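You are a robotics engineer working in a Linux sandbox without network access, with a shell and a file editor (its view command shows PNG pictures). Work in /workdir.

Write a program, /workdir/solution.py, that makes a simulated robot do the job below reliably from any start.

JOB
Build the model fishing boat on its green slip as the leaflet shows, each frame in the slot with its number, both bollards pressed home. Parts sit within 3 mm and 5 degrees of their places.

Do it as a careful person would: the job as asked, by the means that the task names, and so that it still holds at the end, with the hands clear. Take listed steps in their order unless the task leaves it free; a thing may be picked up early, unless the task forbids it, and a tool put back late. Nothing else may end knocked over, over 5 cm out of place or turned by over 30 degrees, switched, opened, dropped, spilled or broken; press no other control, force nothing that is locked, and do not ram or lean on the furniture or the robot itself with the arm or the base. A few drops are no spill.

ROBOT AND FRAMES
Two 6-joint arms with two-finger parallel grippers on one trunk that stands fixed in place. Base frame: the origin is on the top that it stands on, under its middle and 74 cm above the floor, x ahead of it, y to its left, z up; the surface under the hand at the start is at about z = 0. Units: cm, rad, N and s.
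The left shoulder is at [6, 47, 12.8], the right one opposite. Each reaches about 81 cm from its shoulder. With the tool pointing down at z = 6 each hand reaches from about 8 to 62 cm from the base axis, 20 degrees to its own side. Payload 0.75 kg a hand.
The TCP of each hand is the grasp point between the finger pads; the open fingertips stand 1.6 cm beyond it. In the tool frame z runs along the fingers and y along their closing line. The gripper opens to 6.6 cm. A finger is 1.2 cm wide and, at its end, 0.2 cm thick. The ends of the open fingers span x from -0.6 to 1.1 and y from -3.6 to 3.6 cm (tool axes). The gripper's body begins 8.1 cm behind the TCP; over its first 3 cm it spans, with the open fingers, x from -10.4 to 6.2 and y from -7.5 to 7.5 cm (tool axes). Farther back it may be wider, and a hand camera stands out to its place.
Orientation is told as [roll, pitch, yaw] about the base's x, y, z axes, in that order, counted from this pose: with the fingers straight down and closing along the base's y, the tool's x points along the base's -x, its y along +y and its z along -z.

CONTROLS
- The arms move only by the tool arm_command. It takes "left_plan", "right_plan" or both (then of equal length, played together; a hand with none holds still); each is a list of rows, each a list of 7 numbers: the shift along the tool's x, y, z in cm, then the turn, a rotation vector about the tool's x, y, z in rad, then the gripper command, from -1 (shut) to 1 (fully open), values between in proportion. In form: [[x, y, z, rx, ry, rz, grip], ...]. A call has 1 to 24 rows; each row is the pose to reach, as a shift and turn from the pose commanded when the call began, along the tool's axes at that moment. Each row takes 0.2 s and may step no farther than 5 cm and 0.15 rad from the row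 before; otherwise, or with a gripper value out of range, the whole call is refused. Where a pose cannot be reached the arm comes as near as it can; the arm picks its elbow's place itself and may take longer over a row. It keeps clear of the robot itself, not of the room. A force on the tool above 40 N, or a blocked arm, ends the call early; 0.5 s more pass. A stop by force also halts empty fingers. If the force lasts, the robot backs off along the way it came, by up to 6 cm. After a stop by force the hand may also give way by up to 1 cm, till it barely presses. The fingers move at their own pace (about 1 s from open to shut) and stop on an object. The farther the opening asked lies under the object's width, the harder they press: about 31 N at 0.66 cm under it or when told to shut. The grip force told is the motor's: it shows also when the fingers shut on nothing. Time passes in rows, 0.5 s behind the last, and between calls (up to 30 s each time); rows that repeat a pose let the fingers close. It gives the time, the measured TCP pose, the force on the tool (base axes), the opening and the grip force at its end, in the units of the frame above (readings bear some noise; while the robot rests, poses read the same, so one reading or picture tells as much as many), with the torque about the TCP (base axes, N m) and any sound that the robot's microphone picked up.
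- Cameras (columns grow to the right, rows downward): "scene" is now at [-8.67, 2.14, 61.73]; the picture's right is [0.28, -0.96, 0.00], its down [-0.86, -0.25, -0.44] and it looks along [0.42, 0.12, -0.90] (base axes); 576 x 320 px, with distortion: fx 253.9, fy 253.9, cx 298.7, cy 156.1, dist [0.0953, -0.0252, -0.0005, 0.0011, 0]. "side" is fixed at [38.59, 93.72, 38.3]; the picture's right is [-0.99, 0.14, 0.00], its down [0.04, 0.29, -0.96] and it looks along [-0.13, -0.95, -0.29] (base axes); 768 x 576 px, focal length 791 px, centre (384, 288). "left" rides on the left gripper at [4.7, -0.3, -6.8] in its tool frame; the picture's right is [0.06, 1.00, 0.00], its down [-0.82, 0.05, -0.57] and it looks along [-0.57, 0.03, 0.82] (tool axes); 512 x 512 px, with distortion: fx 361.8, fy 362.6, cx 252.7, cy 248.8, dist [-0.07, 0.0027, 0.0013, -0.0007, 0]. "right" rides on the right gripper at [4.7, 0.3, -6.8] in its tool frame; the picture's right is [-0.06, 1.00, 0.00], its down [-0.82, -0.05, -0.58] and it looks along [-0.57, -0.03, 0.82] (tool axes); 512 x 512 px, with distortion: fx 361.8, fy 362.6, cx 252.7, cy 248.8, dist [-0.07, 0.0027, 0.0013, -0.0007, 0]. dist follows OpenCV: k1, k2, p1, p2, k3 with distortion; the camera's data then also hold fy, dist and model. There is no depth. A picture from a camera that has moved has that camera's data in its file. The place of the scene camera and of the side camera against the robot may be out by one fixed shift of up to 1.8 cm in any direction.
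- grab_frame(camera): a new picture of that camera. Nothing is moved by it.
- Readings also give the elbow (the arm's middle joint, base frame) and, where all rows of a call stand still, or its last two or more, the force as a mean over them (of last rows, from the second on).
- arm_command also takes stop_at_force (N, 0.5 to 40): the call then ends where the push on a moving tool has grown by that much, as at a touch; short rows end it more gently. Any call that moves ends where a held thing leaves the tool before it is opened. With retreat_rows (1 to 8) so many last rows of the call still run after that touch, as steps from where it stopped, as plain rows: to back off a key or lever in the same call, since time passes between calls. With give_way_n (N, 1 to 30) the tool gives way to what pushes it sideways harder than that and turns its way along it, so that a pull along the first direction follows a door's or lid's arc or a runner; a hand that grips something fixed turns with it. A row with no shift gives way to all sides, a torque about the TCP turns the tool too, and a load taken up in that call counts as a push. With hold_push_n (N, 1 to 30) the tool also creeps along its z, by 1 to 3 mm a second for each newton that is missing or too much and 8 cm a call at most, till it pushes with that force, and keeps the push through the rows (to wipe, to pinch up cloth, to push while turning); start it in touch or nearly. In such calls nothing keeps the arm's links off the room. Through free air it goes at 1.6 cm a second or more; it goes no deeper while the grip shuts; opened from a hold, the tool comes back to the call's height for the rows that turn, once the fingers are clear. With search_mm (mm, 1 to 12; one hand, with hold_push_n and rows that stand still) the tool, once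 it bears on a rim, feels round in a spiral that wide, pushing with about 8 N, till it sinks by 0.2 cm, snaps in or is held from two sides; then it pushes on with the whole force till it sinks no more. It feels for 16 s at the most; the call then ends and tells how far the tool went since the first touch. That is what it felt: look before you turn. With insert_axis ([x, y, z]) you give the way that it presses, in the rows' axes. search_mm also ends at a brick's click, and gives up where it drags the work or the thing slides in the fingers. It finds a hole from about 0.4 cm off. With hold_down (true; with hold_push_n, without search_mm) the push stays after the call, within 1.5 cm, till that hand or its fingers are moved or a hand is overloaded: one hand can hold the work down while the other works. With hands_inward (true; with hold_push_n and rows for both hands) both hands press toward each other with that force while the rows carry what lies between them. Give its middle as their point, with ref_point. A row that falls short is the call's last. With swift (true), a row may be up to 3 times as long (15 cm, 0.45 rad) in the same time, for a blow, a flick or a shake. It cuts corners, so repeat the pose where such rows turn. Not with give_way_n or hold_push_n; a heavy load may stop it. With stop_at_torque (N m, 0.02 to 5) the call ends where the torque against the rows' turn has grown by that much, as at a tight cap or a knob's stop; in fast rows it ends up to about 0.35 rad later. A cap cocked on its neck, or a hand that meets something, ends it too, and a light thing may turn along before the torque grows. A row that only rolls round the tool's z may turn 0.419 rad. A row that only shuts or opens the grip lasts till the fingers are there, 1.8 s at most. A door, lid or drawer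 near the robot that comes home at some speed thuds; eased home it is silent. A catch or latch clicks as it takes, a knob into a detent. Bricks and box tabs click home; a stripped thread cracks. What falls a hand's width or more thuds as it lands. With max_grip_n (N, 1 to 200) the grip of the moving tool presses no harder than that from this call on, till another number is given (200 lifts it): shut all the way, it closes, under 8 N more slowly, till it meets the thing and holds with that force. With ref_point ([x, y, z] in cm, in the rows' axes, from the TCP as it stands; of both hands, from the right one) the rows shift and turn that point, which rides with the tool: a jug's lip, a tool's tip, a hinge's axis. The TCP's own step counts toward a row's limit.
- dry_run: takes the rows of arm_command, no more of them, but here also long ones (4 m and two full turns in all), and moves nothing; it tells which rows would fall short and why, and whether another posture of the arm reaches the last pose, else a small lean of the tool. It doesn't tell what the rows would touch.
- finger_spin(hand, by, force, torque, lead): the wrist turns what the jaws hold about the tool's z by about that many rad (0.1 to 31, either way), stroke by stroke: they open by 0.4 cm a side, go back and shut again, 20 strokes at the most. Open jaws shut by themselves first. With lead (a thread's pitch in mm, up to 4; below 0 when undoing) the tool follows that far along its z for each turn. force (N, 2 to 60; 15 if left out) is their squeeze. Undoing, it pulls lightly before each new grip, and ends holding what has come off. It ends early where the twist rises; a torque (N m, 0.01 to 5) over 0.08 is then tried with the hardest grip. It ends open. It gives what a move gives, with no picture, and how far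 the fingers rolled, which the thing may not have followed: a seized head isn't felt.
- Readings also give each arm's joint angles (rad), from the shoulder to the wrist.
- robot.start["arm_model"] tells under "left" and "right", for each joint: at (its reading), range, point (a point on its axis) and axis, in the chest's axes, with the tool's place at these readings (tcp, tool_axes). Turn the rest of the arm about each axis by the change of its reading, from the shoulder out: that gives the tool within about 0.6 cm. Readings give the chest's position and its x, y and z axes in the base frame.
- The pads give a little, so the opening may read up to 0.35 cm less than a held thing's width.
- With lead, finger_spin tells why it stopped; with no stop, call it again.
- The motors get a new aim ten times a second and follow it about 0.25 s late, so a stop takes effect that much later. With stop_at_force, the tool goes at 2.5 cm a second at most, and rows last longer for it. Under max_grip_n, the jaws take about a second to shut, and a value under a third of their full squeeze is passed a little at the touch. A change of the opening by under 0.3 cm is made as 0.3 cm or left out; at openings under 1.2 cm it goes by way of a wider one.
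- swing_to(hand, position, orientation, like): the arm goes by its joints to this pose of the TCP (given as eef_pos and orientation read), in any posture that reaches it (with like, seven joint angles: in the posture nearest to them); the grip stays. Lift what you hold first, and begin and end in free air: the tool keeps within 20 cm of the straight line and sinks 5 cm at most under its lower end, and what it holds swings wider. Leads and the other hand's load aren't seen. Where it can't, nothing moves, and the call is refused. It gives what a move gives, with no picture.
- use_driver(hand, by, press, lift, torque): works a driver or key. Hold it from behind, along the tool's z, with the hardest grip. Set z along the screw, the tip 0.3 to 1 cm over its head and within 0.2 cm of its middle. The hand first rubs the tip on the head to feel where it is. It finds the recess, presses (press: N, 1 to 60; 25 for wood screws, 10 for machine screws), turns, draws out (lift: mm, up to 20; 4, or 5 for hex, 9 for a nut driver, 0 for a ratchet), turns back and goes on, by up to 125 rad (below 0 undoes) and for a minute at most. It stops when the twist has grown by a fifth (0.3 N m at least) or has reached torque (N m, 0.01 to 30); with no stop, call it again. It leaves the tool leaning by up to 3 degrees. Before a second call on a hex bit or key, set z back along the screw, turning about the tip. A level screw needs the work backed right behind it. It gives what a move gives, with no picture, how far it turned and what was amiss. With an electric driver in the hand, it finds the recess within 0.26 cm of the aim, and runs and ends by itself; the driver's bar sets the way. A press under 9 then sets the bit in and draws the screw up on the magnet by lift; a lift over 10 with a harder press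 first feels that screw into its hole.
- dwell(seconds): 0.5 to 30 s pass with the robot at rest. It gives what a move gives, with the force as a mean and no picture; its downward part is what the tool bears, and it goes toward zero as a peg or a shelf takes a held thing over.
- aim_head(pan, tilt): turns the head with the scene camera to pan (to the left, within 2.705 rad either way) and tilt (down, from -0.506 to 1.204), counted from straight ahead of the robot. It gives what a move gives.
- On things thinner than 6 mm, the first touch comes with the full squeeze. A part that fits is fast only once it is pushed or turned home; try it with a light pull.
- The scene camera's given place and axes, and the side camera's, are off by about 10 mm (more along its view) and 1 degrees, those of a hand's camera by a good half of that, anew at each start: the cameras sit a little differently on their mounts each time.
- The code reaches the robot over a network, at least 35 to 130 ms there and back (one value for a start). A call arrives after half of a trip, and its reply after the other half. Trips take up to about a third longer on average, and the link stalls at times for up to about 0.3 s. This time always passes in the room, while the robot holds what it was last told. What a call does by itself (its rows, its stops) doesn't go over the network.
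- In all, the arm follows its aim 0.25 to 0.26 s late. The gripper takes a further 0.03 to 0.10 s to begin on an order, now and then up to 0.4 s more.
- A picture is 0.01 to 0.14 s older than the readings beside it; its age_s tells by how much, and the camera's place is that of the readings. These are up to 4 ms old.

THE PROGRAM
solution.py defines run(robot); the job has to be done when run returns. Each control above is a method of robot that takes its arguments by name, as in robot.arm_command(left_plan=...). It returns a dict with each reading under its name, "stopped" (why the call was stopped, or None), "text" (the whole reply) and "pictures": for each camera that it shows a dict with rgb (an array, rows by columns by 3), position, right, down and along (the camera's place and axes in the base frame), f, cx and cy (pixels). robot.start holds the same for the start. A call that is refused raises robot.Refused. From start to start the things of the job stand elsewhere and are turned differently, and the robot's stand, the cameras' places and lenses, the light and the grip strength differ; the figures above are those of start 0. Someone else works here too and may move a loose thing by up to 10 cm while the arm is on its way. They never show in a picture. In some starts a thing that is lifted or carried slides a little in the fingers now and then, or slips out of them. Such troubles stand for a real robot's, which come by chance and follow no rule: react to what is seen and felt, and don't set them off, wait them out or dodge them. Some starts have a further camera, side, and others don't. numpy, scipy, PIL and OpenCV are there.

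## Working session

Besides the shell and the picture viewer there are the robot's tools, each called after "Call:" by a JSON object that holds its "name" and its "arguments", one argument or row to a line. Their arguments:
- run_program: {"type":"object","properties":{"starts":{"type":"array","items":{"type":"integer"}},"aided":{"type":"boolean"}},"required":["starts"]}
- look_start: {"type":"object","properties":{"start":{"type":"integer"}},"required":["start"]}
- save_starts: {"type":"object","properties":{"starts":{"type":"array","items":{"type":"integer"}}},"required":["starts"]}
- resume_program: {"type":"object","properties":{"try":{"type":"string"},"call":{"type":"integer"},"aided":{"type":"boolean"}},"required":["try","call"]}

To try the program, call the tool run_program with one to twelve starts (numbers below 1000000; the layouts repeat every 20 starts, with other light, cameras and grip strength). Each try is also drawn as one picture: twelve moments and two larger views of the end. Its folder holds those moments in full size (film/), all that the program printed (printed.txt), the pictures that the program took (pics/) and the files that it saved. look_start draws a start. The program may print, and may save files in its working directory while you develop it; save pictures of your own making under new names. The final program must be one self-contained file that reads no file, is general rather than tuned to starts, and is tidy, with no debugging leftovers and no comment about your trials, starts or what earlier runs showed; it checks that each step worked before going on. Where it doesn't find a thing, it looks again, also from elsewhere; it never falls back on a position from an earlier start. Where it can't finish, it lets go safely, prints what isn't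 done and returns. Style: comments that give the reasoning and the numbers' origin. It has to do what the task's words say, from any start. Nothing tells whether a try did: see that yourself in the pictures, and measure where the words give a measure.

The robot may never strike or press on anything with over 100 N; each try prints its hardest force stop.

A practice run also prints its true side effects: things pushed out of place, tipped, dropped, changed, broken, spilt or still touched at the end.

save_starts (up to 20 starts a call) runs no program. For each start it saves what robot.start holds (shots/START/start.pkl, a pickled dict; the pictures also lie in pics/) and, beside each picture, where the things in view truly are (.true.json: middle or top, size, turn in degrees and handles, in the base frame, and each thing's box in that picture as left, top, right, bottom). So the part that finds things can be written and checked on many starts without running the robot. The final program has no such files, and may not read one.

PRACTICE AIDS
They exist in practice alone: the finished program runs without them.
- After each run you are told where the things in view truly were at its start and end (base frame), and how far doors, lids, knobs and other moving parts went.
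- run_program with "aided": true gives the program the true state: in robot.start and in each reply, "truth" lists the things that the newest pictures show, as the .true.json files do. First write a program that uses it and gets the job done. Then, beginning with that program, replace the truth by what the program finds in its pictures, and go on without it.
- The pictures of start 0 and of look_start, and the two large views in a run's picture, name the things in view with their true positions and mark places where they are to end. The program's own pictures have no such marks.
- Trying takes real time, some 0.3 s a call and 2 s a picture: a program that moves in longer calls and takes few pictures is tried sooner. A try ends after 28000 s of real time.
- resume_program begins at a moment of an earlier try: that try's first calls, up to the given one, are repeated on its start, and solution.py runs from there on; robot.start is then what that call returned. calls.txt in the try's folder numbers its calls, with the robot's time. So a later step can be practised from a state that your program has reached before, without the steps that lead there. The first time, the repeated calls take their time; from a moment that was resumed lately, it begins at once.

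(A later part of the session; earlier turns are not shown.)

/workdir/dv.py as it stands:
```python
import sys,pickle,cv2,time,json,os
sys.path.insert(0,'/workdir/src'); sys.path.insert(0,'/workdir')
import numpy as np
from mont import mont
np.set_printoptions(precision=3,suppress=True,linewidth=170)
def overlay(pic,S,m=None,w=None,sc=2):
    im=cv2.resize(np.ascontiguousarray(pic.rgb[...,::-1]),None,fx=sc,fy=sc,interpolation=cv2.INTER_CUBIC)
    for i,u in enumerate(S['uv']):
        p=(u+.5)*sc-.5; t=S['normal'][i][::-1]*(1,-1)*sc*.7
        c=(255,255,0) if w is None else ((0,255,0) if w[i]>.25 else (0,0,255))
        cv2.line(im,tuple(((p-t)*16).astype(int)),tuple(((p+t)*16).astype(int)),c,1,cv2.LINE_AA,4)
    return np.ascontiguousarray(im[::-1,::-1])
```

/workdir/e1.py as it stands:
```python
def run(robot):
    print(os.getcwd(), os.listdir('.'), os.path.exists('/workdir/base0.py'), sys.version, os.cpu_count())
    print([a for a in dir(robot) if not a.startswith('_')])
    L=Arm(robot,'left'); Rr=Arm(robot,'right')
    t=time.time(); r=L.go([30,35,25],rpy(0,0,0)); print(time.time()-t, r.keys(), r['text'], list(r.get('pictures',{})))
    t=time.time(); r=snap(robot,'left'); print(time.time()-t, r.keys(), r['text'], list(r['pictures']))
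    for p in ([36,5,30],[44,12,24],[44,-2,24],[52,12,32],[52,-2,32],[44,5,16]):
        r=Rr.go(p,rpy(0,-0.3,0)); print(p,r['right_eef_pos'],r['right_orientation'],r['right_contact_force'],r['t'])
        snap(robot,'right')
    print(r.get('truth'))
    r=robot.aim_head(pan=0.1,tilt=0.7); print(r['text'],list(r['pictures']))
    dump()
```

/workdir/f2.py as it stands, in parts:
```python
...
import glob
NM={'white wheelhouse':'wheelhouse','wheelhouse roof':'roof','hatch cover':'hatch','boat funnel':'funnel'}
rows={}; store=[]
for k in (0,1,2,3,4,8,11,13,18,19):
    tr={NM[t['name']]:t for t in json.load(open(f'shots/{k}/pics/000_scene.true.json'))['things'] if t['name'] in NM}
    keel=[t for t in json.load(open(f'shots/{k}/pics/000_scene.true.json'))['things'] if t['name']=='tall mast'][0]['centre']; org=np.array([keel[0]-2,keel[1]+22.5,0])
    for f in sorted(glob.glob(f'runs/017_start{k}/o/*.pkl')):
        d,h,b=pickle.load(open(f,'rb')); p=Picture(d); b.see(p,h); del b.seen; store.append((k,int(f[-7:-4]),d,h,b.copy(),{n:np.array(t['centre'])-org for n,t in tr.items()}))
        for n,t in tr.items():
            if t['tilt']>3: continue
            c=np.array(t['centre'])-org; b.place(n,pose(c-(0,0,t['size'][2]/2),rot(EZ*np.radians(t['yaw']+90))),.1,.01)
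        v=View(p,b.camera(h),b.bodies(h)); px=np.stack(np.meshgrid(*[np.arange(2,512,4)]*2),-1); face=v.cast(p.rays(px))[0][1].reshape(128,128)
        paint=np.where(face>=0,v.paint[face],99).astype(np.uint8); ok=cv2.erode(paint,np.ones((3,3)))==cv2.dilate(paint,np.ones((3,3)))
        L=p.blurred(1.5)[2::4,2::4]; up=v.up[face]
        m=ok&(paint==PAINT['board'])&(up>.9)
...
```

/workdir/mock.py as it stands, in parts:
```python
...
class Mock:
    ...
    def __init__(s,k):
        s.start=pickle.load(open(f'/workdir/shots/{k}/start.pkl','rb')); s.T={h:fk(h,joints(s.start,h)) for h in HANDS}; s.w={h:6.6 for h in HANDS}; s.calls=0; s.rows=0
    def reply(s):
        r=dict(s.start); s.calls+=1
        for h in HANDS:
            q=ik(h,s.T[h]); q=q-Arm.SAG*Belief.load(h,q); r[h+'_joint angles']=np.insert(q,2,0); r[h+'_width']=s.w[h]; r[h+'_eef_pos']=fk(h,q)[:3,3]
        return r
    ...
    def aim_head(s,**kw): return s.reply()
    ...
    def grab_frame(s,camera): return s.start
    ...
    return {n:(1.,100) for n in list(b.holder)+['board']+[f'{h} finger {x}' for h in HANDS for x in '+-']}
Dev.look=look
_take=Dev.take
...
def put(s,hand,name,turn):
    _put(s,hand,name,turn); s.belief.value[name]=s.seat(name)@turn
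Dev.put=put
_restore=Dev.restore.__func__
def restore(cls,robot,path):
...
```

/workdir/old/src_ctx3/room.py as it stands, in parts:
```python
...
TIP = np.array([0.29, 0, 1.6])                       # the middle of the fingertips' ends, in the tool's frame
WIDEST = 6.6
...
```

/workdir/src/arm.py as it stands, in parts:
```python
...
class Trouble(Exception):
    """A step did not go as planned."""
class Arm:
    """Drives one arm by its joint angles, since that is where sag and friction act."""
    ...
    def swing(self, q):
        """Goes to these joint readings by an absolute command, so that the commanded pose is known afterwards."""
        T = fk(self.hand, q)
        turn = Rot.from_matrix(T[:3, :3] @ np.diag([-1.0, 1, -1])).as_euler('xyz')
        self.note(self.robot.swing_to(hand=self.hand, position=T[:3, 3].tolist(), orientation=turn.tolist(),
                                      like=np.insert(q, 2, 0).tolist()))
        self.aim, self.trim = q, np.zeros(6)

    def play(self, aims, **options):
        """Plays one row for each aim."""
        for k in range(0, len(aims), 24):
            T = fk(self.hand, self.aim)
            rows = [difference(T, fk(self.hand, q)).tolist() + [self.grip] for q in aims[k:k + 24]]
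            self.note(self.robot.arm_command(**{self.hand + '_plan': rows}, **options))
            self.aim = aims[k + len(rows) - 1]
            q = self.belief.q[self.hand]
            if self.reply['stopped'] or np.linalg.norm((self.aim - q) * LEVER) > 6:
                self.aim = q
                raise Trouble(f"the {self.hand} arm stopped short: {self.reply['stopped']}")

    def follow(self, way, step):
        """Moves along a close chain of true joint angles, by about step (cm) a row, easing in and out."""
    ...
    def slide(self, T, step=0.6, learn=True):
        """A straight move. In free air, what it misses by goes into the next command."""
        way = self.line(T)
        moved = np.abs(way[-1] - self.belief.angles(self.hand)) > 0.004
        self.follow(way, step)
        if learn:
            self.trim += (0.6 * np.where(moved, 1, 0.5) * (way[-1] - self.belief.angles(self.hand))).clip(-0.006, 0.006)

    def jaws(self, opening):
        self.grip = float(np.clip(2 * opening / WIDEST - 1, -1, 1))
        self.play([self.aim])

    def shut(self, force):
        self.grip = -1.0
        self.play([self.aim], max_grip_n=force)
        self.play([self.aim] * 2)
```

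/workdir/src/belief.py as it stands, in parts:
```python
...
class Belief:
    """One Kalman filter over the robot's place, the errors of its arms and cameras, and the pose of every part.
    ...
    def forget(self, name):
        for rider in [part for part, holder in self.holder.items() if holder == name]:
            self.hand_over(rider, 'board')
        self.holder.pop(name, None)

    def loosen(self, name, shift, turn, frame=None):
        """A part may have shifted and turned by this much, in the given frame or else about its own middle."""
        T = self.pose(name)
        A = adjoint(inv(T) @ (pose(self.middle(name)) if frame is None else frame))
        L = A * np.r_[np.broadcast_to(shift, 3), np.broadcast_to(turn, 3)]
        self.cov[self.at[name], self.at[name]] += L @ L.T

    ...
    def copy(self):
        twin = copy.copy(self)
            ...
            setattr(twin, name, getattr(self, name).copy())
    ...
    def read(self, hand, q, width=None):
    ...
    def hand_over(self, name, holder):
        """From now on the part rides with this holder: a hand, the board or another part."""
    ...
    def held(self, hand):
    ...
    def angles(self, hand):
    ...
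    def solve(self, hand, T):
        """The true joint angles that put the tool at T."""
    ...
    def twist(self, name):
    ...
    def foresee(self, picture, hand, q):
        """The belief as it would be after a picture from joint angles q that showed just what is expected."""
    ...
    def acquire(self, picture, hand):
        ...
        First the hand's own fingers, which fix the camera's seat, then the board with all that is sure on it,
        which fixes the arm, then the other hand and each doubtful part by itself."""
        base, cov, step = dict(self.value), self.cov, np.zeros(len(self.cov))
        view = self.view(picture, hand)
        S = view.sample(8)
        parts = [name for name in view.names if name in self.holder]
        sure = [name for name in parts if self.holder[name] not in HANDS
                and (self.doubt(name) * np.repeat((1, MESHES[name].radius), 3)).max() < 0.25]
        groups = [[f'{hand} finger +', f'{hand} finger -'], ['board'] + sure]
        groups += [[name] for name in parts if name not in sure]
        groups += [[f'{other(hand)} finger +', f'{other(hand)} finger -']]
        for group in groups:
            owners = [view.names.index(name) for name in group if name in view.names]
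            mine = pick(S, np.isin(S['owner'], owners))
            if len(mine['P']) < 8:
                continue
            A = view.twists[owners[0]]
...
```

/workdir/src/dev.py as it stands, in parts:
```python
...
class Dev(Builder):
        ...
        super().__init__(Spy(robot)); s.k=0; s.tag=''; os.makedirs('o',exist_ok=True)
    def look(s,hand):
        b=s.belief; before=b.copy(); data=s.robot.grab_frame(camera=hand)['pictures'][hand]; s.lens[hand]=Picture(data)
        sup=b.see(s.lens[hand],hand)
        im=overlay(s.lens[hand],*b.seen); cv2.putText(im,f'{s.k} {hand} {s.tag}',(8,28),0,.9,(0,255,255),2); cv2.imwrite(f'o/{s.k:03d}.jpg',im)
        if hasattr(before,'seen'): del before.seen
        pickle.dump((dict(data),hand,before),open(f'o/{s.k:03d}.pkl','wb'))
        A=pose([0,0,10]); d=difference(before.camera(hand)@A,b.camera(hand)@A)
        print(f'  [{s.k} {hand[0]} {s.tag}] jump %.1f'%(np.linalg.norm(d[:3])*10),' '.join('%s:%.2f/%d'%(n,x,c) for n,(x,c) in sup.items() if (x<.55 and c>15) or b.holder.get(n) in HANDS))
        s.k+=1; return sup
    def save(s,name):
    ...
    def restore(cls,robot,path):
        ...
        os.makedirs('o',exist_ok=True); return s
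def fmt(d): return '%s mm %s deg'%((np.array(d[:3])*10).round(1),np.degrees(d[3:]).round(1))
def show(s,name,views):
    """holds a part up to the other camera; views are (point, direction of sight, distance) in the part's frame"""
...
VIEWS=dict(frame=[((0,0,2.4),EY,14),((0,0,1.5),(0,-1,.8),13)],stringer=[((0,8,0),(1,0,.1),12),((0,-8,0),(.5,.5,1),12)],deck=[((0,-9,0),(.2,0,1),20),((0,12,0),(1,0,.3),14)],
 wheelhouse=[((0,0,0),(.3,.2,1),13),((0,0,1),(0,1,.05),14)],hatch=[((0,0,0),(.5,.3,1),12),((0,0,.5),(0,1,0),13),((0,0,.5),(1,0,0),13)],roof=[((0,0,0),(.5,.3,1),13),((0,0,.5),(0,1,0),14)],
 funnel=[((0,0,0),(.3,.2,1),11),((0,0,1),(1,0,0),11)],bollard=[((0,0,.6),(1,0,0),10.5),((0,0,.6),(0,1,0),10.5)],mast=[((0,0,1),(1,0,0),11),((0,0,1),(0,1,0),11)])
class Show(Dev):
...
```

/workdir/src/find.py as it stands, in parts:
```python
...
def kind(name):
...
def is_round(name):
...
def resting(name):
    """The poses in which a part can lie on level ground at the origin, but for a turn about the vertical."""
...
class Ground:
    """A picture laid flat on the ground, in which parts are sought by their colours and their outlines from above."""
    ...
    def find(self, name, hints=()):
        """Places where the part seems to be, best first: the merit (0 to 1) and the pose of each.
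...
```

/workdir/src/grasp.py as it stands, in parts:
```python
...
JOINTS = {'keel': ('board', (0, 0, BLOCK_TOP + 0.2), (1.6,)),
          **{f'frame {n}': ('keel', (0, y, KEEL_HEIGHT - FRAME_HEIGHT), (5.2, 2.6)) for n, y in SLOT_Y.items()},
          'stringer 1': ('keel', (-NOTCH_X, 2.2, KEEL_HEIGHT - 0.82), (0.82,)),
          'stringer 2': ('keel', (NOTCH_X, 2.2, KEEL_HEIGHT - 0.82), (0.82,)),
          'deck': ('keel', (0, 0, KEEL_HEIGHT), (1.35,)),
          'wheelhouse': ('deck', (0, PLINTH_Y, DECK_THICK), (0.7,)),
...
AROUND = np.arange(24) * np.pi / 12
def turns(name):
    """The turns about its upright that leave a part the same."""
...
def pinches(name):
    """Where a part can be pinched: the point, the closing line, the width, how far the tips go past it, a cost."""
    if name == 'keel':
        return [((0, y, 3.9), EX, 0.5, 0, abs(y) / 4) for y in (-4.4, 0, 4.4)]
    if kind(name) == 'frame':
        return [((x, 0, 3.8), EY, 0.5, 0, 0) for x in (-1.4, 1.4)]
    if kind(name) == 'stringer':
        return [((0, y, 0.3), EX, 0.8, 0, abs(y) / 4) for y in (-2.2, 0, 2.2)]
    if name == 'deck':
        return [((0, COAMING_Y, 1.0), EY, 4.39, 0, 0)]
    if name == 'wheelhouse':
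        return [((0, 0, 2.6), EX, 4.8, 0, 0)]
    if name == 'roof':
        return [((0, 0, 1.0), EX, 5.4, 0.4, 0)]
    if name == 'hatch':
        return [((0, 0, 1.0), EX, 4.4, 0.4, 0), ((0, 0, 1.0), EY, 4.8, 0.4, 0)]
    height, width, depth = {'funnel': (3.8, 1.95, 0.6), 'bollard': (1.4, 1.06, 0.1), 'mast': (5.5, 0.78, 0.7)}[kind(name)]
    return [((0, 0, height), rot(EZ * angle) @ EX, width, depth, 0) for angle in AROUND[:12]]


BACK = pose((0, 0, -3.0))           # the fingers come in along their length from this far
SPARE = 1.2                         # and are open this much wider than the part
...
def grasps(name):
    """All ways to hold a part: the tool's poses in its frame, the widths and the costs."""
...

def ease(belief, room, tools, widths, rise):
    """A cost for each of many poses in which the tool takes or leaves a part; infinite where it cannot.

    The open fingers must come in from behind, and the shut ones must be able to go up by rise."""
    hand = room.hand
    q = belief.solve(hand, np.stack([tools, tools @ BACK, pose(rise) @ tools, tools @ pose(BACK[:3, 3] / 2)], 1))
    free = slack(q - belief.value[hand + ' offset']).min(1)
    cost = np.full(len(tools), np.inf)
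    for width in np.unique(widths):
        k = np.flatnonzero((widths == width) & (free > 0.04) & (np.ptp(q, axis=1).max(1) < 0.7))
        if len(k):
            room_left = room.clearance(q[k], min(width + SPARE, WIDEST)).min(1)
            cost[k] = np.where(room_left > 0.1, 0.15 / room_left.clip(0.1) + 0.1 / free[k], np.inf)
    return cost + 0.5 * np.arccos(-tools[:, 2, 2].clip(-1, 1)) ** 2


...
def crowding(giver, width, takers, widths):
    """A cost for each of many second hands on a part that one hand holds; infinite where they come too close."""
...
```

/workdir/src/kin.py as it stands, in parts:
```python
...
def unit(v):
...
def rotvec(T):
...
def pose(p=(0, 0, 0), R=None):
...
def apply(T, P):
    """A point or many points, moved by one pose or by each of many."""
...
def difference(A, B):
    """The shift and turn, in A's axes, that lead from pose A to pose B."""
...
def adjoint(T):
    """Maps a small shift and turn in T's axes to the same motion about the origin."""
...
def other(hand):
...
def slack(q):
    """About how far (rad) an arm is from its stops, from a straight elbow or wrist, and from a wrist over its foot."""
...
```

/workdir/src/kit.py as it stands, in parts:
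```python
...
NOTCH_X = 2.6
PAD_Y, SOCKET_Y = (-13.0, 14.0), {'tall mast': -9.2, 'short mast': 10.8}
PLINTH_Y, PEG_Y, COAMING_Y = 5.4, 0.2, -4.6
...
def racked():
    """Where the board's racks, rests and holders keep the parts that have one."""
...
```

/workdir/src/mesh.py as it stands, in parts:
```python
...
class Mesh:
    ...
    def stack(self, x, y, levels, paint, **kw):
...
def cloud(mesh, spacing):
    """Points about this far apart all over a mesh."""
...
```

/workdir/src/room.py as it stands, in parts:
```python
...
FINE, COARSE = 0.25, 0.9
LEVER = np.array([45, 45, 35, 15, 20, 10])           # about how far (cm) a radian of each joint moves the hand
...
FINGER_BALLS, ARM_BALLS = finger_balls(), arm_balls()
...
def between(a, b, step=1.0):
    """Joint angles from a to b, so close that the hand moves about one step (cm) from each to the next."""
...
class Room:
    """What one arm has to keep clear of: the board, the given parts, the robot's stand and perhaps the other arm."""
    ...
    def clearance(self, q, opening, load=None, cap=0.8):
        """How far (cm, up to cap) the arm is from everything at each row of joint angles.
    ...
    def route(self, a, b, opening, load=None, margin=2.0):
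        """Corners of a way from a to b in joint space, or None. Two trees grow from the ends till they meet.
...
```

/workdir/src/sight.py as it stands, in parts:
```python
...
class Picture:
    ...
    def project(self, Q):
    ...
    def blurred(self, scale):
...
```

```bash
cd /workdir && cat > src/scout.py <<'E'
from grasp import *

# ---- Looking about ----

REST = np.array([0.0, -0.45, 1.75, 0.0, 1.6, 0.0])       # hand in front of its shoulder, high up, fingers down
PLACES = np.stack(np.meshgrid(np.arange(-20, 40, 2.0), np.arange(-62, 63, 2.0), [0.5]), -1).reshape(-1, 3)
TALLEST = 8.0                                            # no part that lies loose reaches this high


def find_slip(picture):
    """The robot's base in the board's frame, from the green slip in a picture of the scene camera; or None."""
    step = 0.4
    x, y = np.meshgrid(np.arange(5, 60, step), np.arange(-50, 50, step), indexing='ij')
    Q = apply(inv(picture.told), np.stack([x, y, np.full_like(x, 2.87)], -1))
    red, green, blue = cv2.remap(picture.blurred(2), picture.project(Q).astype(np.float32), None, cv2.INTER_LINEAR).T
    mask = ((green > red + 0.03) & (green > blue + 0.02)).T.astype(np.uint8)
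    count, labels, stats, _ = cv2.connectedComponentsWithStats(cv2.morphologyEx(mask, cv2.MORPH_CLOSE, np.ones((5, 5))))
    for k in 1 + np.argsort(-stats[1:, cv2.CC_STAT_AREA])[:3]:
        centre, size, angle = cv2.minAreaRect(np.float32([x[labels == k], y[labels == k]]).T)
        if abs(max(size) - 36) < 4 and abs(min(size) - 9.5) < 3:
            yaw = np.radians(angle + 90 * (size[0] > size[1]))
            return inv(pose((*centre, 0), rot(EZ * ((yaw + np.pi / 2) % np.pi - np.pi / 2))))
    return None


def borne_out(support, name, share=0.5):
    """Whether a picture showed enough of a body's edges, and showed them where they are believed to be."""
    return name in support and support[name][0] > share and support[name][1] >= 10


def belied(support, name):
    """Whether a picture should have shown a body clearly, and did not."""
    return name in support and support[name][0] < 0.4 and support[name][1] >= 20


class Scout:
    """Moves the hands about the table and keeps the belief true with their cameras."""

    def __init__(self, robot):
        self.robot = robot
        self.belief = Belief(np.eye(4), robot.start)
        self.arms = {hand: Arm(robot, self.belief, hand) for hand in HANDS}
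        self.lens = {hand: Picture(robot.start['pictures'][hand]) for hand in HANDS}

    def room(self, hand, without=(), partner=None):
        """What this hand has to keep clear of; partner are the other arm's joint angles, if not the present ones."""
        b = self.belief
        parts = [(name, b.pose(name)) for name, holder in b.holder.items() if holder != hand and name not in without]
        partner = [b.angles(other(hand))] if partner is None else partner
        return Room(b, hand, parts, [(q, b.width[other(hand)]) for q in partner])

    def load(self, hand):
        name = self.belief.held(hand)
        return name and (name, self.belief.value[name])

    def travel(self, hand, q):
        b = self.belief
        corners = self.room(hand).route(b.angles(hand), q, b.width[hand], self.load(hand))
        if corners is None:
            raise Trouble(f'the {hand} arm has no free way')
        way = np.concatenate([between(a, c, 0.5)[1:] for a, c in zip(corners, corners[1:])])
        self.arms[hand].follow(way, 2.0 if b.held(hand) else 3.0)

    def rest(self, hand):
        if np.linalg.norm((self.belief.q[hand] - REST) * LEVER) > 5:
            self.travel(hand, REST)

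    def free_hand(self, point):
        """The hand that is to look at a point, with its fingers out of the picture and the other arm out of its way."""
        b = self.belief
        hand = min(HANDS, key=lambda h: (bool(b.held(h)), np.linalg.norm(apply(b.value['stand'], SHOULDER[h]) - point)))
        if np.linalg.norm(b.tool(other(hand))[:2, 3] - point[:2]) < 35 and not b.held(other(hand)):
            self.rest(other(hand))
        self.arms[hand].jaws(WIDEST)
        return hand

    def shoot(self, hand):
        self.lens[hand] = Picture(self.robot.grab_frame(camera=hand)['pictures'][hand])
        return self.belief.see(self.lens[hand], hand)

    def look(self, hand, needed=()):
        """Takes a picture in, and tells how well it bears out each body.

        A fit that belies the board, or misses one of the needed bodies, would spoil the calibration and is dropped."""
        b = self.belief
        before = dict(b.value), b.cov.copy()
        support = self.shoot(hand)
        if belied(support, 'board') and support['board'][1] > 80 or not all(borne_out(support, n, 0.65) for n in needed):
            debug('   picture dropped')
            b.value, b.cov = before
            return {}
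        return support

    # Choosing where to look from

    def vantages(self, hand, points, distances, dips, partner=None):
        """Joint angles, clear of everything, that aim the camera from some random side at one of the points each."""
        b, rng, n = self.belief, self.belief.rng, len(points)
        turn, dip = rng.uniform(-np.pi, np.pi, n), np.radians(rng.uniform(*dips, n))
        sight = np.column_stack([np.cos(turn) * np.cos(dip), np.sin(turn) * np.cos(dip), -np.sin(dip)])
        cameras = np.tile(np.eye(4), (n, 1, 1))
        cameras[:, :3, 3] = points - sight * rng.uniform(*distances, (n, 1))
        # Any roll will do. The picture's upper half is free of the fingers, so the point is put a little above the middle.
        facing = Rot.from_euler('ZYZ', np.column_stack([turn, np.pi / 2 + dip, rng.uniform(-np.pi, np.pi, n)]))
        cameras[:, :3, :3] = (facing * Rot.from_rotvec(rng.uniform(-0.35, -0.05, (n, 1)) * EX)).as_matrix()
        tools = cameras @ inv(b.value[hand + ' mount'])
        if len(b.holder) < len(JOINTS):
            tools = tools[(apply(tools, ARM_BALLS[6][:, :3])[..., 2].min(1) > TALLEST + 3) & (tools[:, 2, 3] > TALLEST + 2)]
        q = b.solve(hand, tools)
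        q = q[slack(q - b.value[hand + ' offset']) > 0.1]
        q = q[self.room(hand, partner=partner).clearance(q, WIDEST, self.load(hand), 2.5) > 2.4]
        if not len(q):
            raise Trouble(f'the {hand} hand has no place to look from')
        return q

    def viewpoint(self, hand, point, doubt, belief=None, distances=(13, 24), dips=(8, 70), partner=None):
        """Joint angles from which a picture aimed at a point leaves the least doubt."""
        b, rng = belief or self.belief, self.belief.rng
        q = self.vantages(hand, np.tile(point, (1500, 1)), distances, dips, partner)
        effort = np.linalg.norm((q - b.angles(hand)) * LEVER, axis=1)
        tried = np.argsort(effort * rng.uniform(0.3, 1, len(q)))[:30]
        return q[min(tried, key=lambda k: doubt(b.foresee(self.lens[hand], hand, q[k])) * (1 + effort[k] / 300))]

    def inspect(self, name, hand=None, distances=(15, 26), dips=(20, 80), needed=()):
        """Looks at a part from where a picture would tell most about it, even if it has shifted a little."""
        b = self.belief
        hand = hand or self.free_hand(b.middle(name))
        weights = np.r_[1, 1, 0.5, np.full(2, MESHES[name].radius / 2), MESHES[name].radius / 2 * (not is_round(name))]

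        def doubt(seen):
            A = adjoint(inv(b.pose(name) @ pose(MESHES[name].centre))) @ seen.twist(name) * weights[:, None]
            return np.sqrt(np.trace(A @ seen.cov @ A.T))

        later = b.copy()
        later.loosen(name, 0.03, 0.01)
        self.travel(hand, self.viewpoint(hand, b.middle(name), doubt, later, distances, dips))
        return self.look(hand, needed)

    # Finding

    def begin(self):
        """Finds the board, fixes each camera's seat and arm by a first picture of it, and finds all parts."""
        b = self.belief
        for arm in self.arms.values():
            arm.swing(REST)
        for pan, tilt in ((0, 1.05), (0, 0.85), (0.35, 1.0), (-0.35, 1.0)):
            self.robot.aim_head(pan=pan, tilt=tilt)
            stand = find_slip(Picture(self.robot.grab_frame(camera='scene')['pictures']['scene']))
            if stand is not None:
                break
        else:
            raise Trouble('the green slip is not to be seen')
        b.value['stand'] = stand
        for name, T in racked().items():
            b.place(name, T, (0.1, 0.1, 0.01), 0.015)
        seen = []
        for hand, names in (('left', ('frame 4', 'keel', 'stringer 1')), ('right', ('tall mast', 'keel'))):
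            needed = ('board', f'{hand} finger +', f'{hand} finger -')
            if not any(self.inspect('deck', hand, (30, 36), (50, 90), needed) for _ in range(6)):
                raise Trouble(f'the {hand} camera does not show the board')
            seen += [self.inspect(name, hand, (20, 28)) for name in names]
            if hand == 'left':
                self.rest(hand)
        # The parts without a rack are laid out beyond the bow.
        self.seek([name for name in JOINTS if name not in b.holder], (8, -32), 12)
        for name in racked():
            if not any(borne_out(support, name, 0.6) for support in seen):
                self.check(name)

    def check(self, name):
        """Looks whether a part is where it is believed to be, and seeks it if it is not."""
        b = self.belief
        T = b.pose(name)
        b.loosen(name, 0.15, 0.04)
        if not borne_out(self.inspect(name), name, 0.55) and not self.confirm(name, T, 1.5):
            self.seek([name], apply(T, MESHES[name].centre), 8)

    def confirm(self, name, T, shift=0.3):
        """Whether the part is at about T: it is sought anew in a close picture, and must then show in a second one."""
        b = self.belief
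        b.forget(name)
        b.place(name, T, (shift, shift, 0.5), 0.2)
        point, far = b.middle(name), max(17, 1.7 * MESHES[name].radius)
        hand = self.free_hand(point)
        self.travel(hand, self.viewpoint(hand, point, lambda seen: np.linalg.norm(seen.doubt(name)), None, (far, far + 9), (55, 90)))
        b.forget(name)
        self.look(hand)
        for merit, T in Ground(b, self.lens[hand], hand).find(name, [(T, shift)])[:2]:
            if merit > 0.25 and np.linalg.norm(apply(T, MESHES[name].centre) - point) < 3 + 4 * shift:
                b.place(name, T, 0.2, 0.1)
                b.fit(self.lens[hand], hand)
                if borne_out(self.inspect(name, hand, (far - 3, far + 9)), name, 0.55):
                    debug('found', name, round(merit, 2), b.middle(name).round(1), b.pose(name)[2, :3].round(2))
                    return True
                b.forget(name)
        debug('refuted', name, point.round(1))
        return False

    def overlook(self, odds):
        """Looks down on as much as can be of the likely places; their odds fall where it has looked."""
        b, rng = self.belief, self.belief.rng

        def covered(camera):
            sight = PLACES - camera[:3, 3]
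            return sight @ camera[:3, :3] @ unit((0, -0.25, 1)) > 0.92 * np.linalg.norm(sight, axis=1)

        def worth(q):
            camera = b.value['stand'] @ fk(hand, q) @ b.value[hand + ' mount']
            return odds[covered(camera)].sum() / (1 + np.linalg.norm((q - b.angles(hand)) * LEVER) / 300)

        points = PLACES[rng.choice(len(PLACES), 3000, p=odds ** 2 / (odds ** 2).sum())]
        hand = self.free_hand(points[0])
        self.travel(hand, max(self.vantages(hand, points, (28, 36), (58, 90))[:200], key=worth))
        self.look(hand)
        odds[covered(b.camera(hand))] *= 0.2
        return hand

    def seek(self, names, near, spread):
        """Looks over the table, from this place outward, till the parts are found."""
        b, refuted = self.belief, []
        odds = np.exp(-0.5 * np.linalg.norm(PLACES[:, :2] - near[:2], axis=1) ** 2 / spread ** 2) + 0.003
        for _ in range(30):
            missing = [name for name in names if name not in b.holder]
            if not missing:
                return
            hand = self.overlook(odds)
            ground = Ground(b, self.lens[hand], hand)
            sightings = [(merit, name, T) for name in missing for merit, T in ground.find(name)
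                         if merit > (0.15 if kind(name) == 'bollard' else 0.3)]
            # The large parts come first, since a bit of one of them may look like a small one.
            for merit, name, T in sorted(sightings, key=lambda one: (kind(one[1]) == 'bollard', -one[0])):
                middle = apply(T, MESHES[name].centre)
                taken = [apply(b.pose(part), cloud(MESHES[part], COARSE)) for part in names if part in b.holder]
                taken += [place[None] for what, place, best in refuted if what == kind(name) and merit < best + 0.1]
                if name in b.holder or any(np.linalg.norm(P - middle, axis=1).min() < 1.2 for P in taken):
                    continue
                if not self.confirm(name, T):
                    refuted.append((kind(name), middle, merit))
        debug('not found', missing)
E
cat > src/job.py <<'E'
from scout import *

# ---- The job ----

# From a part's middle to the farthest place where it meets its seat.
REACH = dict(keel=(0, 8.8, 0), frame=(0.5, 0, 0), stringer=(0, 8.8, 0), deck=(0, 16, 0), wheelhouse=(2, 2.6, 0),
             hatch=(1.6, 1.8, 0), roof=(2, 2.6, 0), funnel=(0, 0, 0), bollard=(0, 0, 0), mast=(0, 0, 0))


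def fmt(d):
    return '%s mm %s deg' % ((np.array(d[:3]) * 10).round(1), np.degrees(d[3:]).round(1))


class Builder(Scout):
    def seat(self, name):
        """Where a part belongs, given where the part that carries it lies."""
        mate, place, _ = JOINTS[name]
        return self.belief.pose(mate) @ pose(place)

    def misfit(self, name):
        """How far a part is from its seat: the shift of its middle (cm) and its turn (degrees)."""
        mesh, off = MESHES[name], inv(self.seat(name)) @ self.belief.pose(name)
        turn = np.arccos(min(off[2, 2], 1)) if is_round(name) else np.linalg.norm(rotvec(off @ turns(name)), axis=1).min()
        return np.linalg.norm(apply(off, mesh.centre) - mesh.centre), np.degrees(turn)

    # Choosing hands and grasps

    def rise(self, name):
        """How far a part must go straight up to be clear of its seat."""
        return EZ * (JOINTS[name][2][0] + 1.6)

    def lift(self, name):
        """How far a part must go straight up to be clear of what it lies in; a rack is at most 1.8 cm deep."""
        return EZ * max(3.5, self.rise(name)[2] * (self.misfit(name)[0] < 4))

    def costs(self, hand, name, places, G, widths, rise):
        """For each of these places of a part and each of these grasps, the cost of taking or leaving it so."""
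        tools = (np.array(places)[:, None] @ G).reshape(-1, 4, 4)
        cost = ease(self.belief, self.room(hand, [name], []), tools, np.tile(widths, len(places)), rise)
        return cost.reshape(len(places), len(G))

    def seat_costs(self, hand, name, G, widths):
        """The cost of putting a part in its seat with each grasp, for each way round."""
        return self.costs(hand, name, self.seat(name) @ turns(name), G, widths, self.rise(name))

    def plan(self, name):
        """The hand and grasp with which a part is best taken next, from where it lies or from the other hand."""
        b = self.belief
        G, widths, extra = grasps(name)
        # For a round part, the grasps that differ only by a turn about its axis cost the same.
        alike = len(AROUND) // 2 if is_round(name) else 1
        first = np.arange(len(G)) if alike == 1 else twins(name)
        kinds, back = np.unique(first, return_inverse=True)
        put = {hand: self.seat_costs(hand, name, G[kinds], widths[kinds]).min(0)[back] + extra for hand in HANDS}

        def passing(hand, giver, width):
            cost, k = put[other(hand)].copy(), np.isfinite(put[other(hand)])
            cost[k] += 3 + crowding(giver, width, G[k], widths[k])
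            return cost

        hand = b.holder[name]
        if hand in HANDS:
            totals = {other(hand): passing(hand, inv(b.value[name]), b.width[hand])}
        else:
            take = {hand: self.costs(hand, name, [b.pose(name)], G, widths, self.lift(name))[0] for hand in HANDS}
            totals = {hand: take[hand] + put[hand] for hand in HANDS}
            if min(total.min() for total in totals.values()) > 6:
                for hand in HANDS:
                    for k in np.argsort(take[hand])[:min(np.isfinite(take[hand]).sum(), 30)]:
                        totals[hand][k] = take[hand][k] + min(put[hand][k], extra[k] + passing(hand, G[k], widths[k]).min())
        hand = min(totals, key=lambda hand: totals[hand].min())
        k = totals[hand].argmin()
        if not np.isfinite(totals[hand][k]):
            raise Trouble('no grasp leads to its place')
        debug('plan', name, hand, totals[hand][k].round(2), 'put', put[hand][k].round(2), apply(G[k], TIP).round(1), G[k][:3, 2].round(2), G[k][:3, 0].round(2))
        return hand, G[k], widths[k]

    # Taking

    def expect(self, hand, name):
        if belied(self.look(hand), name):
            raise Trouble('it is not where it was')

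    def take(self, hand, name, G, width):
        b, arm = self.belief, self.arms[hand]
        giver = b.holder[name] if b.holder[name] in HANDS else None
        tools = np.array([b.pose(name) @ G @ pose((0, 0, z)) for z in (-3, -1.5, 0)])
        room, lift = self.room(hand, [name], None if giver else []), self.lift(name)
        opening = next((w for w in width + np.array([2.6, 1.9]) if room.clearance(b.solve(hand, tools), w).min() > 0.4), width + SPARE)
        if not giver:
            self.rest(other(hand))
        arm.jaws(min(opening, WIDEST))
        self.travel(hand, b.solve(hand, tools[0]))
        self.expect(hand, name)
        arm.slide(b.pose(name) @ G @ pose((0, 0, -1.2)))
        self.expect(hand, name)
        arm.slide(b.pose(name) @ G)
        debug('at grasp', fmt(difference(b.pose(name) @ G, b.tool(hand))))
        before = b.holder[name]
        b.hand_over(name, hand)
        arm.shut(25)
        debug('width', b.width[hand], arm.reply[hand + '_finger_force'])
        # The pads give, so the opening reads up to 0.35 cm less than the part's width.
        if not max(width - 0.45, 0.2) < b.width[hand] < width + 0.25:
            b.hand_over(name, before)
            arm.jaws(min(opening, WIDEST))
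            raise Trouble('the fingers did not shut on it')
        # The fingers bring the part to their middle.
        b.loosen(name, (0.05, 0.15, 0.05), (0.03, 0.02, 0.03), b.tool(hand) @ pose(TIP))
        if giver:
            self.arms[giver].jaws(b.width[giver] + SPARE)
            self.arms[giver].slide(b.tool(giver) @ pose((0, 0, -4)), 1.0)
        else:
            arm.slide(pose(lift) @ b.tool(hand), 0.8)
        self.expect(hand, name)
        debug('in hand', fmt(difference(G, inv(b.value[name]))))

    def offer(self, hand, name, G):
        """Holds a part where the other hand can take it by the grasp G."""
        b, rng = self.belief, self.belief.rng
        n = 6000
        places = np.tile(np.eye(4), (n, 1, 1))
        places[:, :3, :3] = Rot.random(n, random_state=rng).as_matrix()
        places[:, :3, 3] = rng.uniform((-3, -14, 18), (14, 14, 26), (n, 3))
        tools = {hand: places @ inv(b.value[name]), other(hand): places @ G}
        q = {h: b.solve(h, tools[h]) for h in HANDS}
        back = b.solve(other(hand), tools[other(hand)] @ BACK)
        cost = sum(0.3 / slack(x).clip(1e-3) + 0.15 * (x[:, 3] ** 2 + 0.3 * x[:, 5] ** 2) for x in (*q.values(), back))
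        for k in np.argsort(cost)[:20]:
            mine = self.room(hand, partner=[]).clearance(q[hand][k:k + 1], b.width[hand], self.load(hand), 3)
            theirs = self.room(other(hand), [name], [q[hand][k]]).clearance(np.array([q[other(hand)][k], back[k]]), 2.0)
            if cost[k] < 15 and mine.min() > 2.9 and theirs.min() > 0.5:
                self.rest(other(hand))
                return self.travel(hand, q[hand][k])
        raise Trouble('the hands cannot meet')

    # Putting

    def best_seat(self, hand, name):
        """The turn of its seat in which a held part is best put down, or None if this grasp cannot do it."""
        b = self.belief
        cost = self.seat_costs(hand, name, inv(b.value[name])[None], np.array([b.width[hand] - 0.3]))[:, 0]
        return turns(name)[cost.argmin()] if np.isfinite(cost.min()) else None

    def sway(self, name, belief):
        """How uncertain (cm) the places where a part meets its seat are, mainly sideways."""
        ends = apply(belief.pose(name), np.outer((1, -1), REACH[kind(name)]))
        return max(np.linalg.norm(belief.doubt(name, JOINTS[name][0], end) * (1, 1, 0.3, 1, 1, 0)) for end in ends)

    def watch(self, eye, name, way, tries=3):
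        """The free hand looks at a part in the other's fingers till its place against its seat is sure."""
        b = self.belief
        self.arms[eye].jaws(WIDEST)
        for _ in range(tries):
            # A view that can tell the part's place all by itself is wanted, since the part may slip later on.
            later = b.copy()
            later.loosen(name, 0.05, 0.01)
            point = apply(b.pose(name), (0, 0, -0.8))
            self.travel(eye, self.viewpoint(eye, point, lambda seen: self.sway(name, seen), later, partner=way))
            self.expect(eye, name)
            debug('  sway %.2f' % (10 * self.sway(name, b)))
            if self.sway(name, b) < 0.05:
                break

    def put(self, hand, name, turn):
        b, arm, eye = self.belief, self.arms[hand], other(hand)
        mate, _, rims = JOINTS[name]
        ends = np.outer((1, -1), REACH[kind(name)])

        def tool(height):
            return self.seat(name) @ turn @ pose((0, 0, height)) @ inv(b.value[name])

        def off():
            """How far the ends of the part are beside their places, and the heights of the lower and the higher."""
            d = apply(inv(self.seat(name) @ turn) @ b.pose(name), ends) - ends
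            debug('      off', (d * 10).round(1).tolist(), arm.reply[hand + '_contact_force'])
            return np.linalg.norm(d[:, :2], axis=1).max(), d[:, 2].min(), d[:, 2].max()

        def press(height):
            arm.slide(tool(height), 0.3, False)
            b.loosen(name, 0.03, 0.01, b.tool(hand) @ pose(TIP))
            self.look(eye)
            return off()[2]

        way = b.solve(hand, np.array([tool(rims[0] + 1.6), tool(0), tool(0) @ BACK]))
        if self.room(eye, [name], way).clearance(b.angles(eye)[None], WIDEST, None, 3)[0] < 2.9:
            self.rest(eye)
        self.travel(hand, way[0])
        self.expect(hand, name)
        self.watch(eye, name, way)
        for rim in rims:
            for peck in range(14):
                arm.slide(tool(rim + 0.4), 0.3)
                if peck == 0:
                    self.look(eye)
                if off()[0] < 0.1 + 0.01 * peck and press(rim - 0.55) < rim - 0.25:
                    break
                arm.slide(tool(rim + 1.2), 0.3, False)
            else:
                raise Trouble('it does not go in')
        if press(-0.3) > 0.25:
            raise Trouble('it does not go down')
        self.release(hand, name, mate)
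        self.look(eye)
        self.look(hand)
        debug('seated', name, fmt(difference(self.seat(name) @ turn, b.pose(name))), b.doubt(name, mate).round(3))

    def release(self, hand, name, holder):
        b, arm = self.belief, self.arms[hand]
        arm.slide(b.tool(hand), learn=False)
        b.hand_over(name, holder)
        arm.jaws(min(b.width[hand] + SPARE, WIDEST))
        b.loosen(name, 0.05, 0.015)
        arm.slide(b.tool(hand) @ BACK, 1.0)

    def fit(self, name):
        b = self.belief
        while True:
            hand = b.holder[name] if b.holder[name] in HANDS else None
            turn = hand and self.best_seat(hand, name)
            if turn is not None:
                return self.put(hand, name, turn)
            taker, G, width = self.plan(name)
            if hand:
                self.offer(hand, name, G)
            self.take(taker, name, G, width)
E
python - <<'E'
s=open('/workdir/src/grasp.py').read()
s=s.replace('''def ease(''','''def twins(name):
    """For each grasp of a round part, the first one that is the same but for a turn about the part's axis."""
    _, first, back = np.unique(grasps(name)[0][:, 2].round(2) + 0.0, axis=0, return_index=True, return_inverse=True)
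    return first[back]


def ease(''')
s=s.replace('''    height, width, depth = {'funnel': (3.8, 1.95, 0.6), 'bollard': (1.4, 1.06, 0.1), 'mast': (5.5, 0.78, 0.7)}[kind(name)]
    return [((0, 0, height), rot(EZ * angle) @ EX, width, depth, 0) for angle in AROUND[:12]]''','''    ways = {'funnel': [(3.0, 1.95, 0.6, 0.2), (3.8, 1.95, 0.6, 0), (4.8, 1.95, 0.6, 0.2)],
            'bollard': [(1.35, 1.06, 0.25, 0), (1.35, 1.06, 0.05, 0.5)], 'mast': [(5.5, 0.78, 0.7, 0)]}[kind(name)]
    return [((0, 0, height), rot(EZ * angle) @ EX, *way) for height, *way in ways for angle in AROUND[:12]]''')
open('/workdir/src/grasp.py','w').write(s)
s=open('/workdir/src/job.py').read()
s=s.replace('''        alike = len(AROUND) // 2 if is_round(name) else 1
        first = np.arange(len(G)) if alike == 1 else twins(name)
        kinds, back = np.unique(first, return_inverse=True)
''','''        kinds, back = np.unique(twins(name) if is_round(name) else np.arange(len(G)), return_inverse=True)
''')
open('/workdir/src/job.py','w').write(s)
s=open('/workdir/src/arm.py').read()
s=s.replace('''                self.aim = q
''','''                debug('STOP', self.aim.round(2), q.round(2), self.reply.get('text', '')[:400])
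                self.aim = q
''')
s=s.replace('''        self.grip = float(np.clip(2 * opening / WIDEST - 1, -1, 1))
        self.play([self.aim])''','''        grip = float(np.clip(2 * opening / WIDEST - 1, -1, 1))
        if grip != self.grip:
            self.grip = grip
            self.play([self.aim])''')
open('/workdir/src/arm.py','w').write(s)
s=open('/workdir/src/dev.py').read()
s=s.replace("    def look(s,hand):","    def shoot(s,hand):").replace("def fmt(d): return '%s mm %s deg'%((np.array(d[:3])*10).round(1),np.degrees(d[3:]).round(1))\n","")
open('/workdir/src/dev.py','w').write(s)
s=open('/workdir/mock.py').read()
s=s.replace("Dev.look=look","Dev.shoot=look").replace("s.belief.value[name]=s.seat(name)@turn","s.belief.value[name]=pose(JOINTS[name][1])@turn")
s=s.replace("_restore=","""NM={'white wheelhouse':'wheelhouse','wheelhouse roof':'roof','hatch cover':'hatch','boat funnel':'funnel'}
BOLL={0:((-2.6,-29.9),(-6.5,-27)),1:((-1,-30),(-9.4,-16.8)),2:((-6.3,-22.1),(-6.5,-25.6)),3:((-4.6,-43.8),(-6.6,-13.5)),4:((-4.3,-21.7),(-1.3,-30)),8:((-8.6,-26),(-8.7,-14.9)),11:((-5.3,-42.5),(-9.5,-21.5)),13:((-7.3,-14.6),(-7.2,-20.7)),18:((1.7,-35),(-2.5,-25.4)),19:((-3,-25.5),(-1.4,-32))}
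def seek(s,names,near,spread):
    k=s.robot._r.k; things=json.load(open(f'/workdir/shots/{k}/pics/000_scene.true.json'))['things']; m=[t for t in things if t['name']=='tall mast'][0]['centre']; org=np.array([m[0]-2,m[1]+22.5,0]); rng=np.random.default_rng(k)
    for t in things:
        n=NM.get(t['name'])
        if n in names:
            R=rot(EZ*np.radians(t['yaw']+90))@rot(EX*np.radians(t['tilt'] if t['tilt']>45 else 0)); s.belief.place(n,pose(np.array(t['centre'])-org,R)@pose(-MESHES[n].centre),.05,.01)
    for i in (1,2):
        if f'bollard {i}' in names:
            xy=BOLL[k][i-1] if k in BOLL else rng.uniform((-10,-42),(-7,-14)); s.belief.place(f'bollard {i}',pose((*xy,.9*(xy[0]>-5.5 and xy[1]>-42)),rot(EZ*rng.uniform(0,6.3)))@resting('bollard 1')[0],.05,.01)
Dev.seek=seek
_restore=""").replace("s.calls=0;","s.k=k; s.calls=0;")
open('/workdir/mock.py','w').write(s)
E
cat > solution.py <<'E'
import sys; sys.path.insert(0,'/workdir/src')
from dev import *
def run(robot):
  try:
    s=Show.restore(robot,'/workdir/runs/016_start5/ck_deck.pkl'); b=s.belief; s.k=0
    print(b.holder)
    for n in list(b.holder):
        if n in ('wheelhouse','hatch','funnel','roof','bollard 1','bollard 2'): b.forget(n)
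        elif 'mast' not in n and n!='keel': b.hand_over(n,'keel')
    s.tag='seek'; s.seek([n for n in JOINTS if n not in b.holder],(8,-32),12); s.save('found')
    for n in ('wheelhouse','hatch','funnel','roof'):
        s.tag=n; s.fit(n); s.save(n)
  finally: print(' \n'*1500)
E
python mock.py 5 2>&1 | grep -v '^ *$' | grep -v '  off' | tail -50
```

```text
{'keel': 'board', 'deck': 'board', 'tall mast': 'board', 'short mast': 'board', 'frame 1': 'board', 'frame 6': 'board', 'frame 4': 'board', 'frame 2': 'board', 'frame 5': 'board', 'frame 3': 'board', 'stringer 1': 'board', 'stringer 2': 'board'}
CHECKPOINT found call 495
plan wheelhouse right 0.72 put 0.37 [0.  0.  2.6] [ 0.    0.26 -0.97] [ 0.   -0.97 -0.26]
at grasp [ 0.6 -0.1  2.1] mm [-0.3  0.1  0.3] deg
width 4.7 0.1
in hand [ 0.6 -0.1  2.1] mm [-0.3  0.1  0.3] deg
SHOWN wheelhouse 3
SHOWN wheelhouse 4
  sway 0.21
seated wheelhouse [-1.1  1.2 -5.6] mm [-0.2  0.1 -0.1] deg [0.014 0.015 0.018 0.004 0.006 0.003]
CHECKPOINT wheelhouse call 534
plan hatch right 0.79 put 0.47 [0.  0.  0.6] [ 0.  0. -1.] [1. 0. 0.]
at grasp [ 2.  -0.2  4.8] mm [-0.1  0.8  0.3] deg
width 4.7 0.1
in hand [ 2.  -0.2  4.8] mm [-0.1  0.8  0.3] deg
SHOWN hatch 16
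show the hands cannot meet
SHOWN hatch 17
  sway 0.20
seated hatch [-0.8  1.7  3.4] mm [ 0.7 -0.3  0.3] deg [0.015 0.014 0.029 0.01  0.01  0.004]
CHECKPOINT hatch call 575
plan funnel right 0.71 put 0.34 [-0.2  0.   3.2] [-0.26  0.   -0.97] [ 0.97 -0.   -0.26]
at grasp [-0.4 -0.6  1.3] mm [ 0.2 -0.2  0.1] deg
width 1.8499999999999999 0.1
in hand [-0.4 -0.6  1.3] mm [ 0.2 -0.2  0.1] deg
SHOWN funnel 29
show the hands cannot meet
  sway 0.24
seated funnel [-0.9 -1.4 -2.8] mm [0.1 0.  0.1] deg [0.019 0.034 0.022 0.014 0.007 0.029]
CHECKPOINT funnel call 599
plan roof right 0.87 put 0.39 [0.  0.1 0.6] [ 0.    0.26 -0.97] [ 0.   -0.97 -0.26]
at grasp [0.6 0.2 3.7] mm [ 0.3  0.1 -0. ] deg
width 5.300000000000001 0.1
in hand [0.6 0.2 3.7] mm [ 0.3  0.1 -0. ] deg
SHOWN roof 40
SHOWN roof 41
  sway 0.17
seated roof [-1.2  0.9 -5.8] mm [-0.3 -0.   0.1] deg [0.01  0.014 0.016 0.005 0.006 0.003]
CHECKPOINT roof call 625
layout 5 calls 130 rows 1310 cpu 16
```

```bash
cd /workdir && python - <<'E'
s=open('solution.py').read()
s=s.replace("  finally","""    s.tag=n='bollard 1'; h,G,w=s.plan(n); s.take(h,n,G,w); s.save('b1'); show(s,n,VIEWS['bollard']+[((0,0,.6),(1,1,1),10),((0,0,.6),(1,-1,.3),10),((0,0,.6),(-1,0,0),10)])
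  finally""")
open('solution.py','w').write(s)
E
python mock.py 5 2>&1 | grep -v '^ *$' | grep -v '  off' | tail -12
```

```text
seated roof [-1.2  0.9 -5.8] mm [-0.3 -0.   0.1] deg [0.01  0.014 0.016 0.005 0.006 0.003]
CHECKPOINT roof call 625
Traceback (most recent call last):
  File "/workdir/mock.py", line 59, in <module>
    m=Mock(int(k)); t=time.time(); f(m); print('layout',k,'calls',m.calls,'rows',m.rows,'cpu %.0f'%(time.time()-t))
                                   ~^^^
  File "/workdir/solution.py", line 13, in run
    s.tag=n='bollard 1'; h,G,w=s.plan(n); s.take(h,n,G,w); s.save('b1'); show(s,n,VIEWS['bollard']+[((0,0,.6),(1,1,1),10),((0,0,.6),(1,-1,.3),10),((0,0,.6),(-1,0,0),10)])
                               ~~~~~~^^^
  File "/workdir/src/job.py", line 72, in plan
    raise Trouble('no grasp leads to its place')
arm.Trouble: no grasp leads to its place
```

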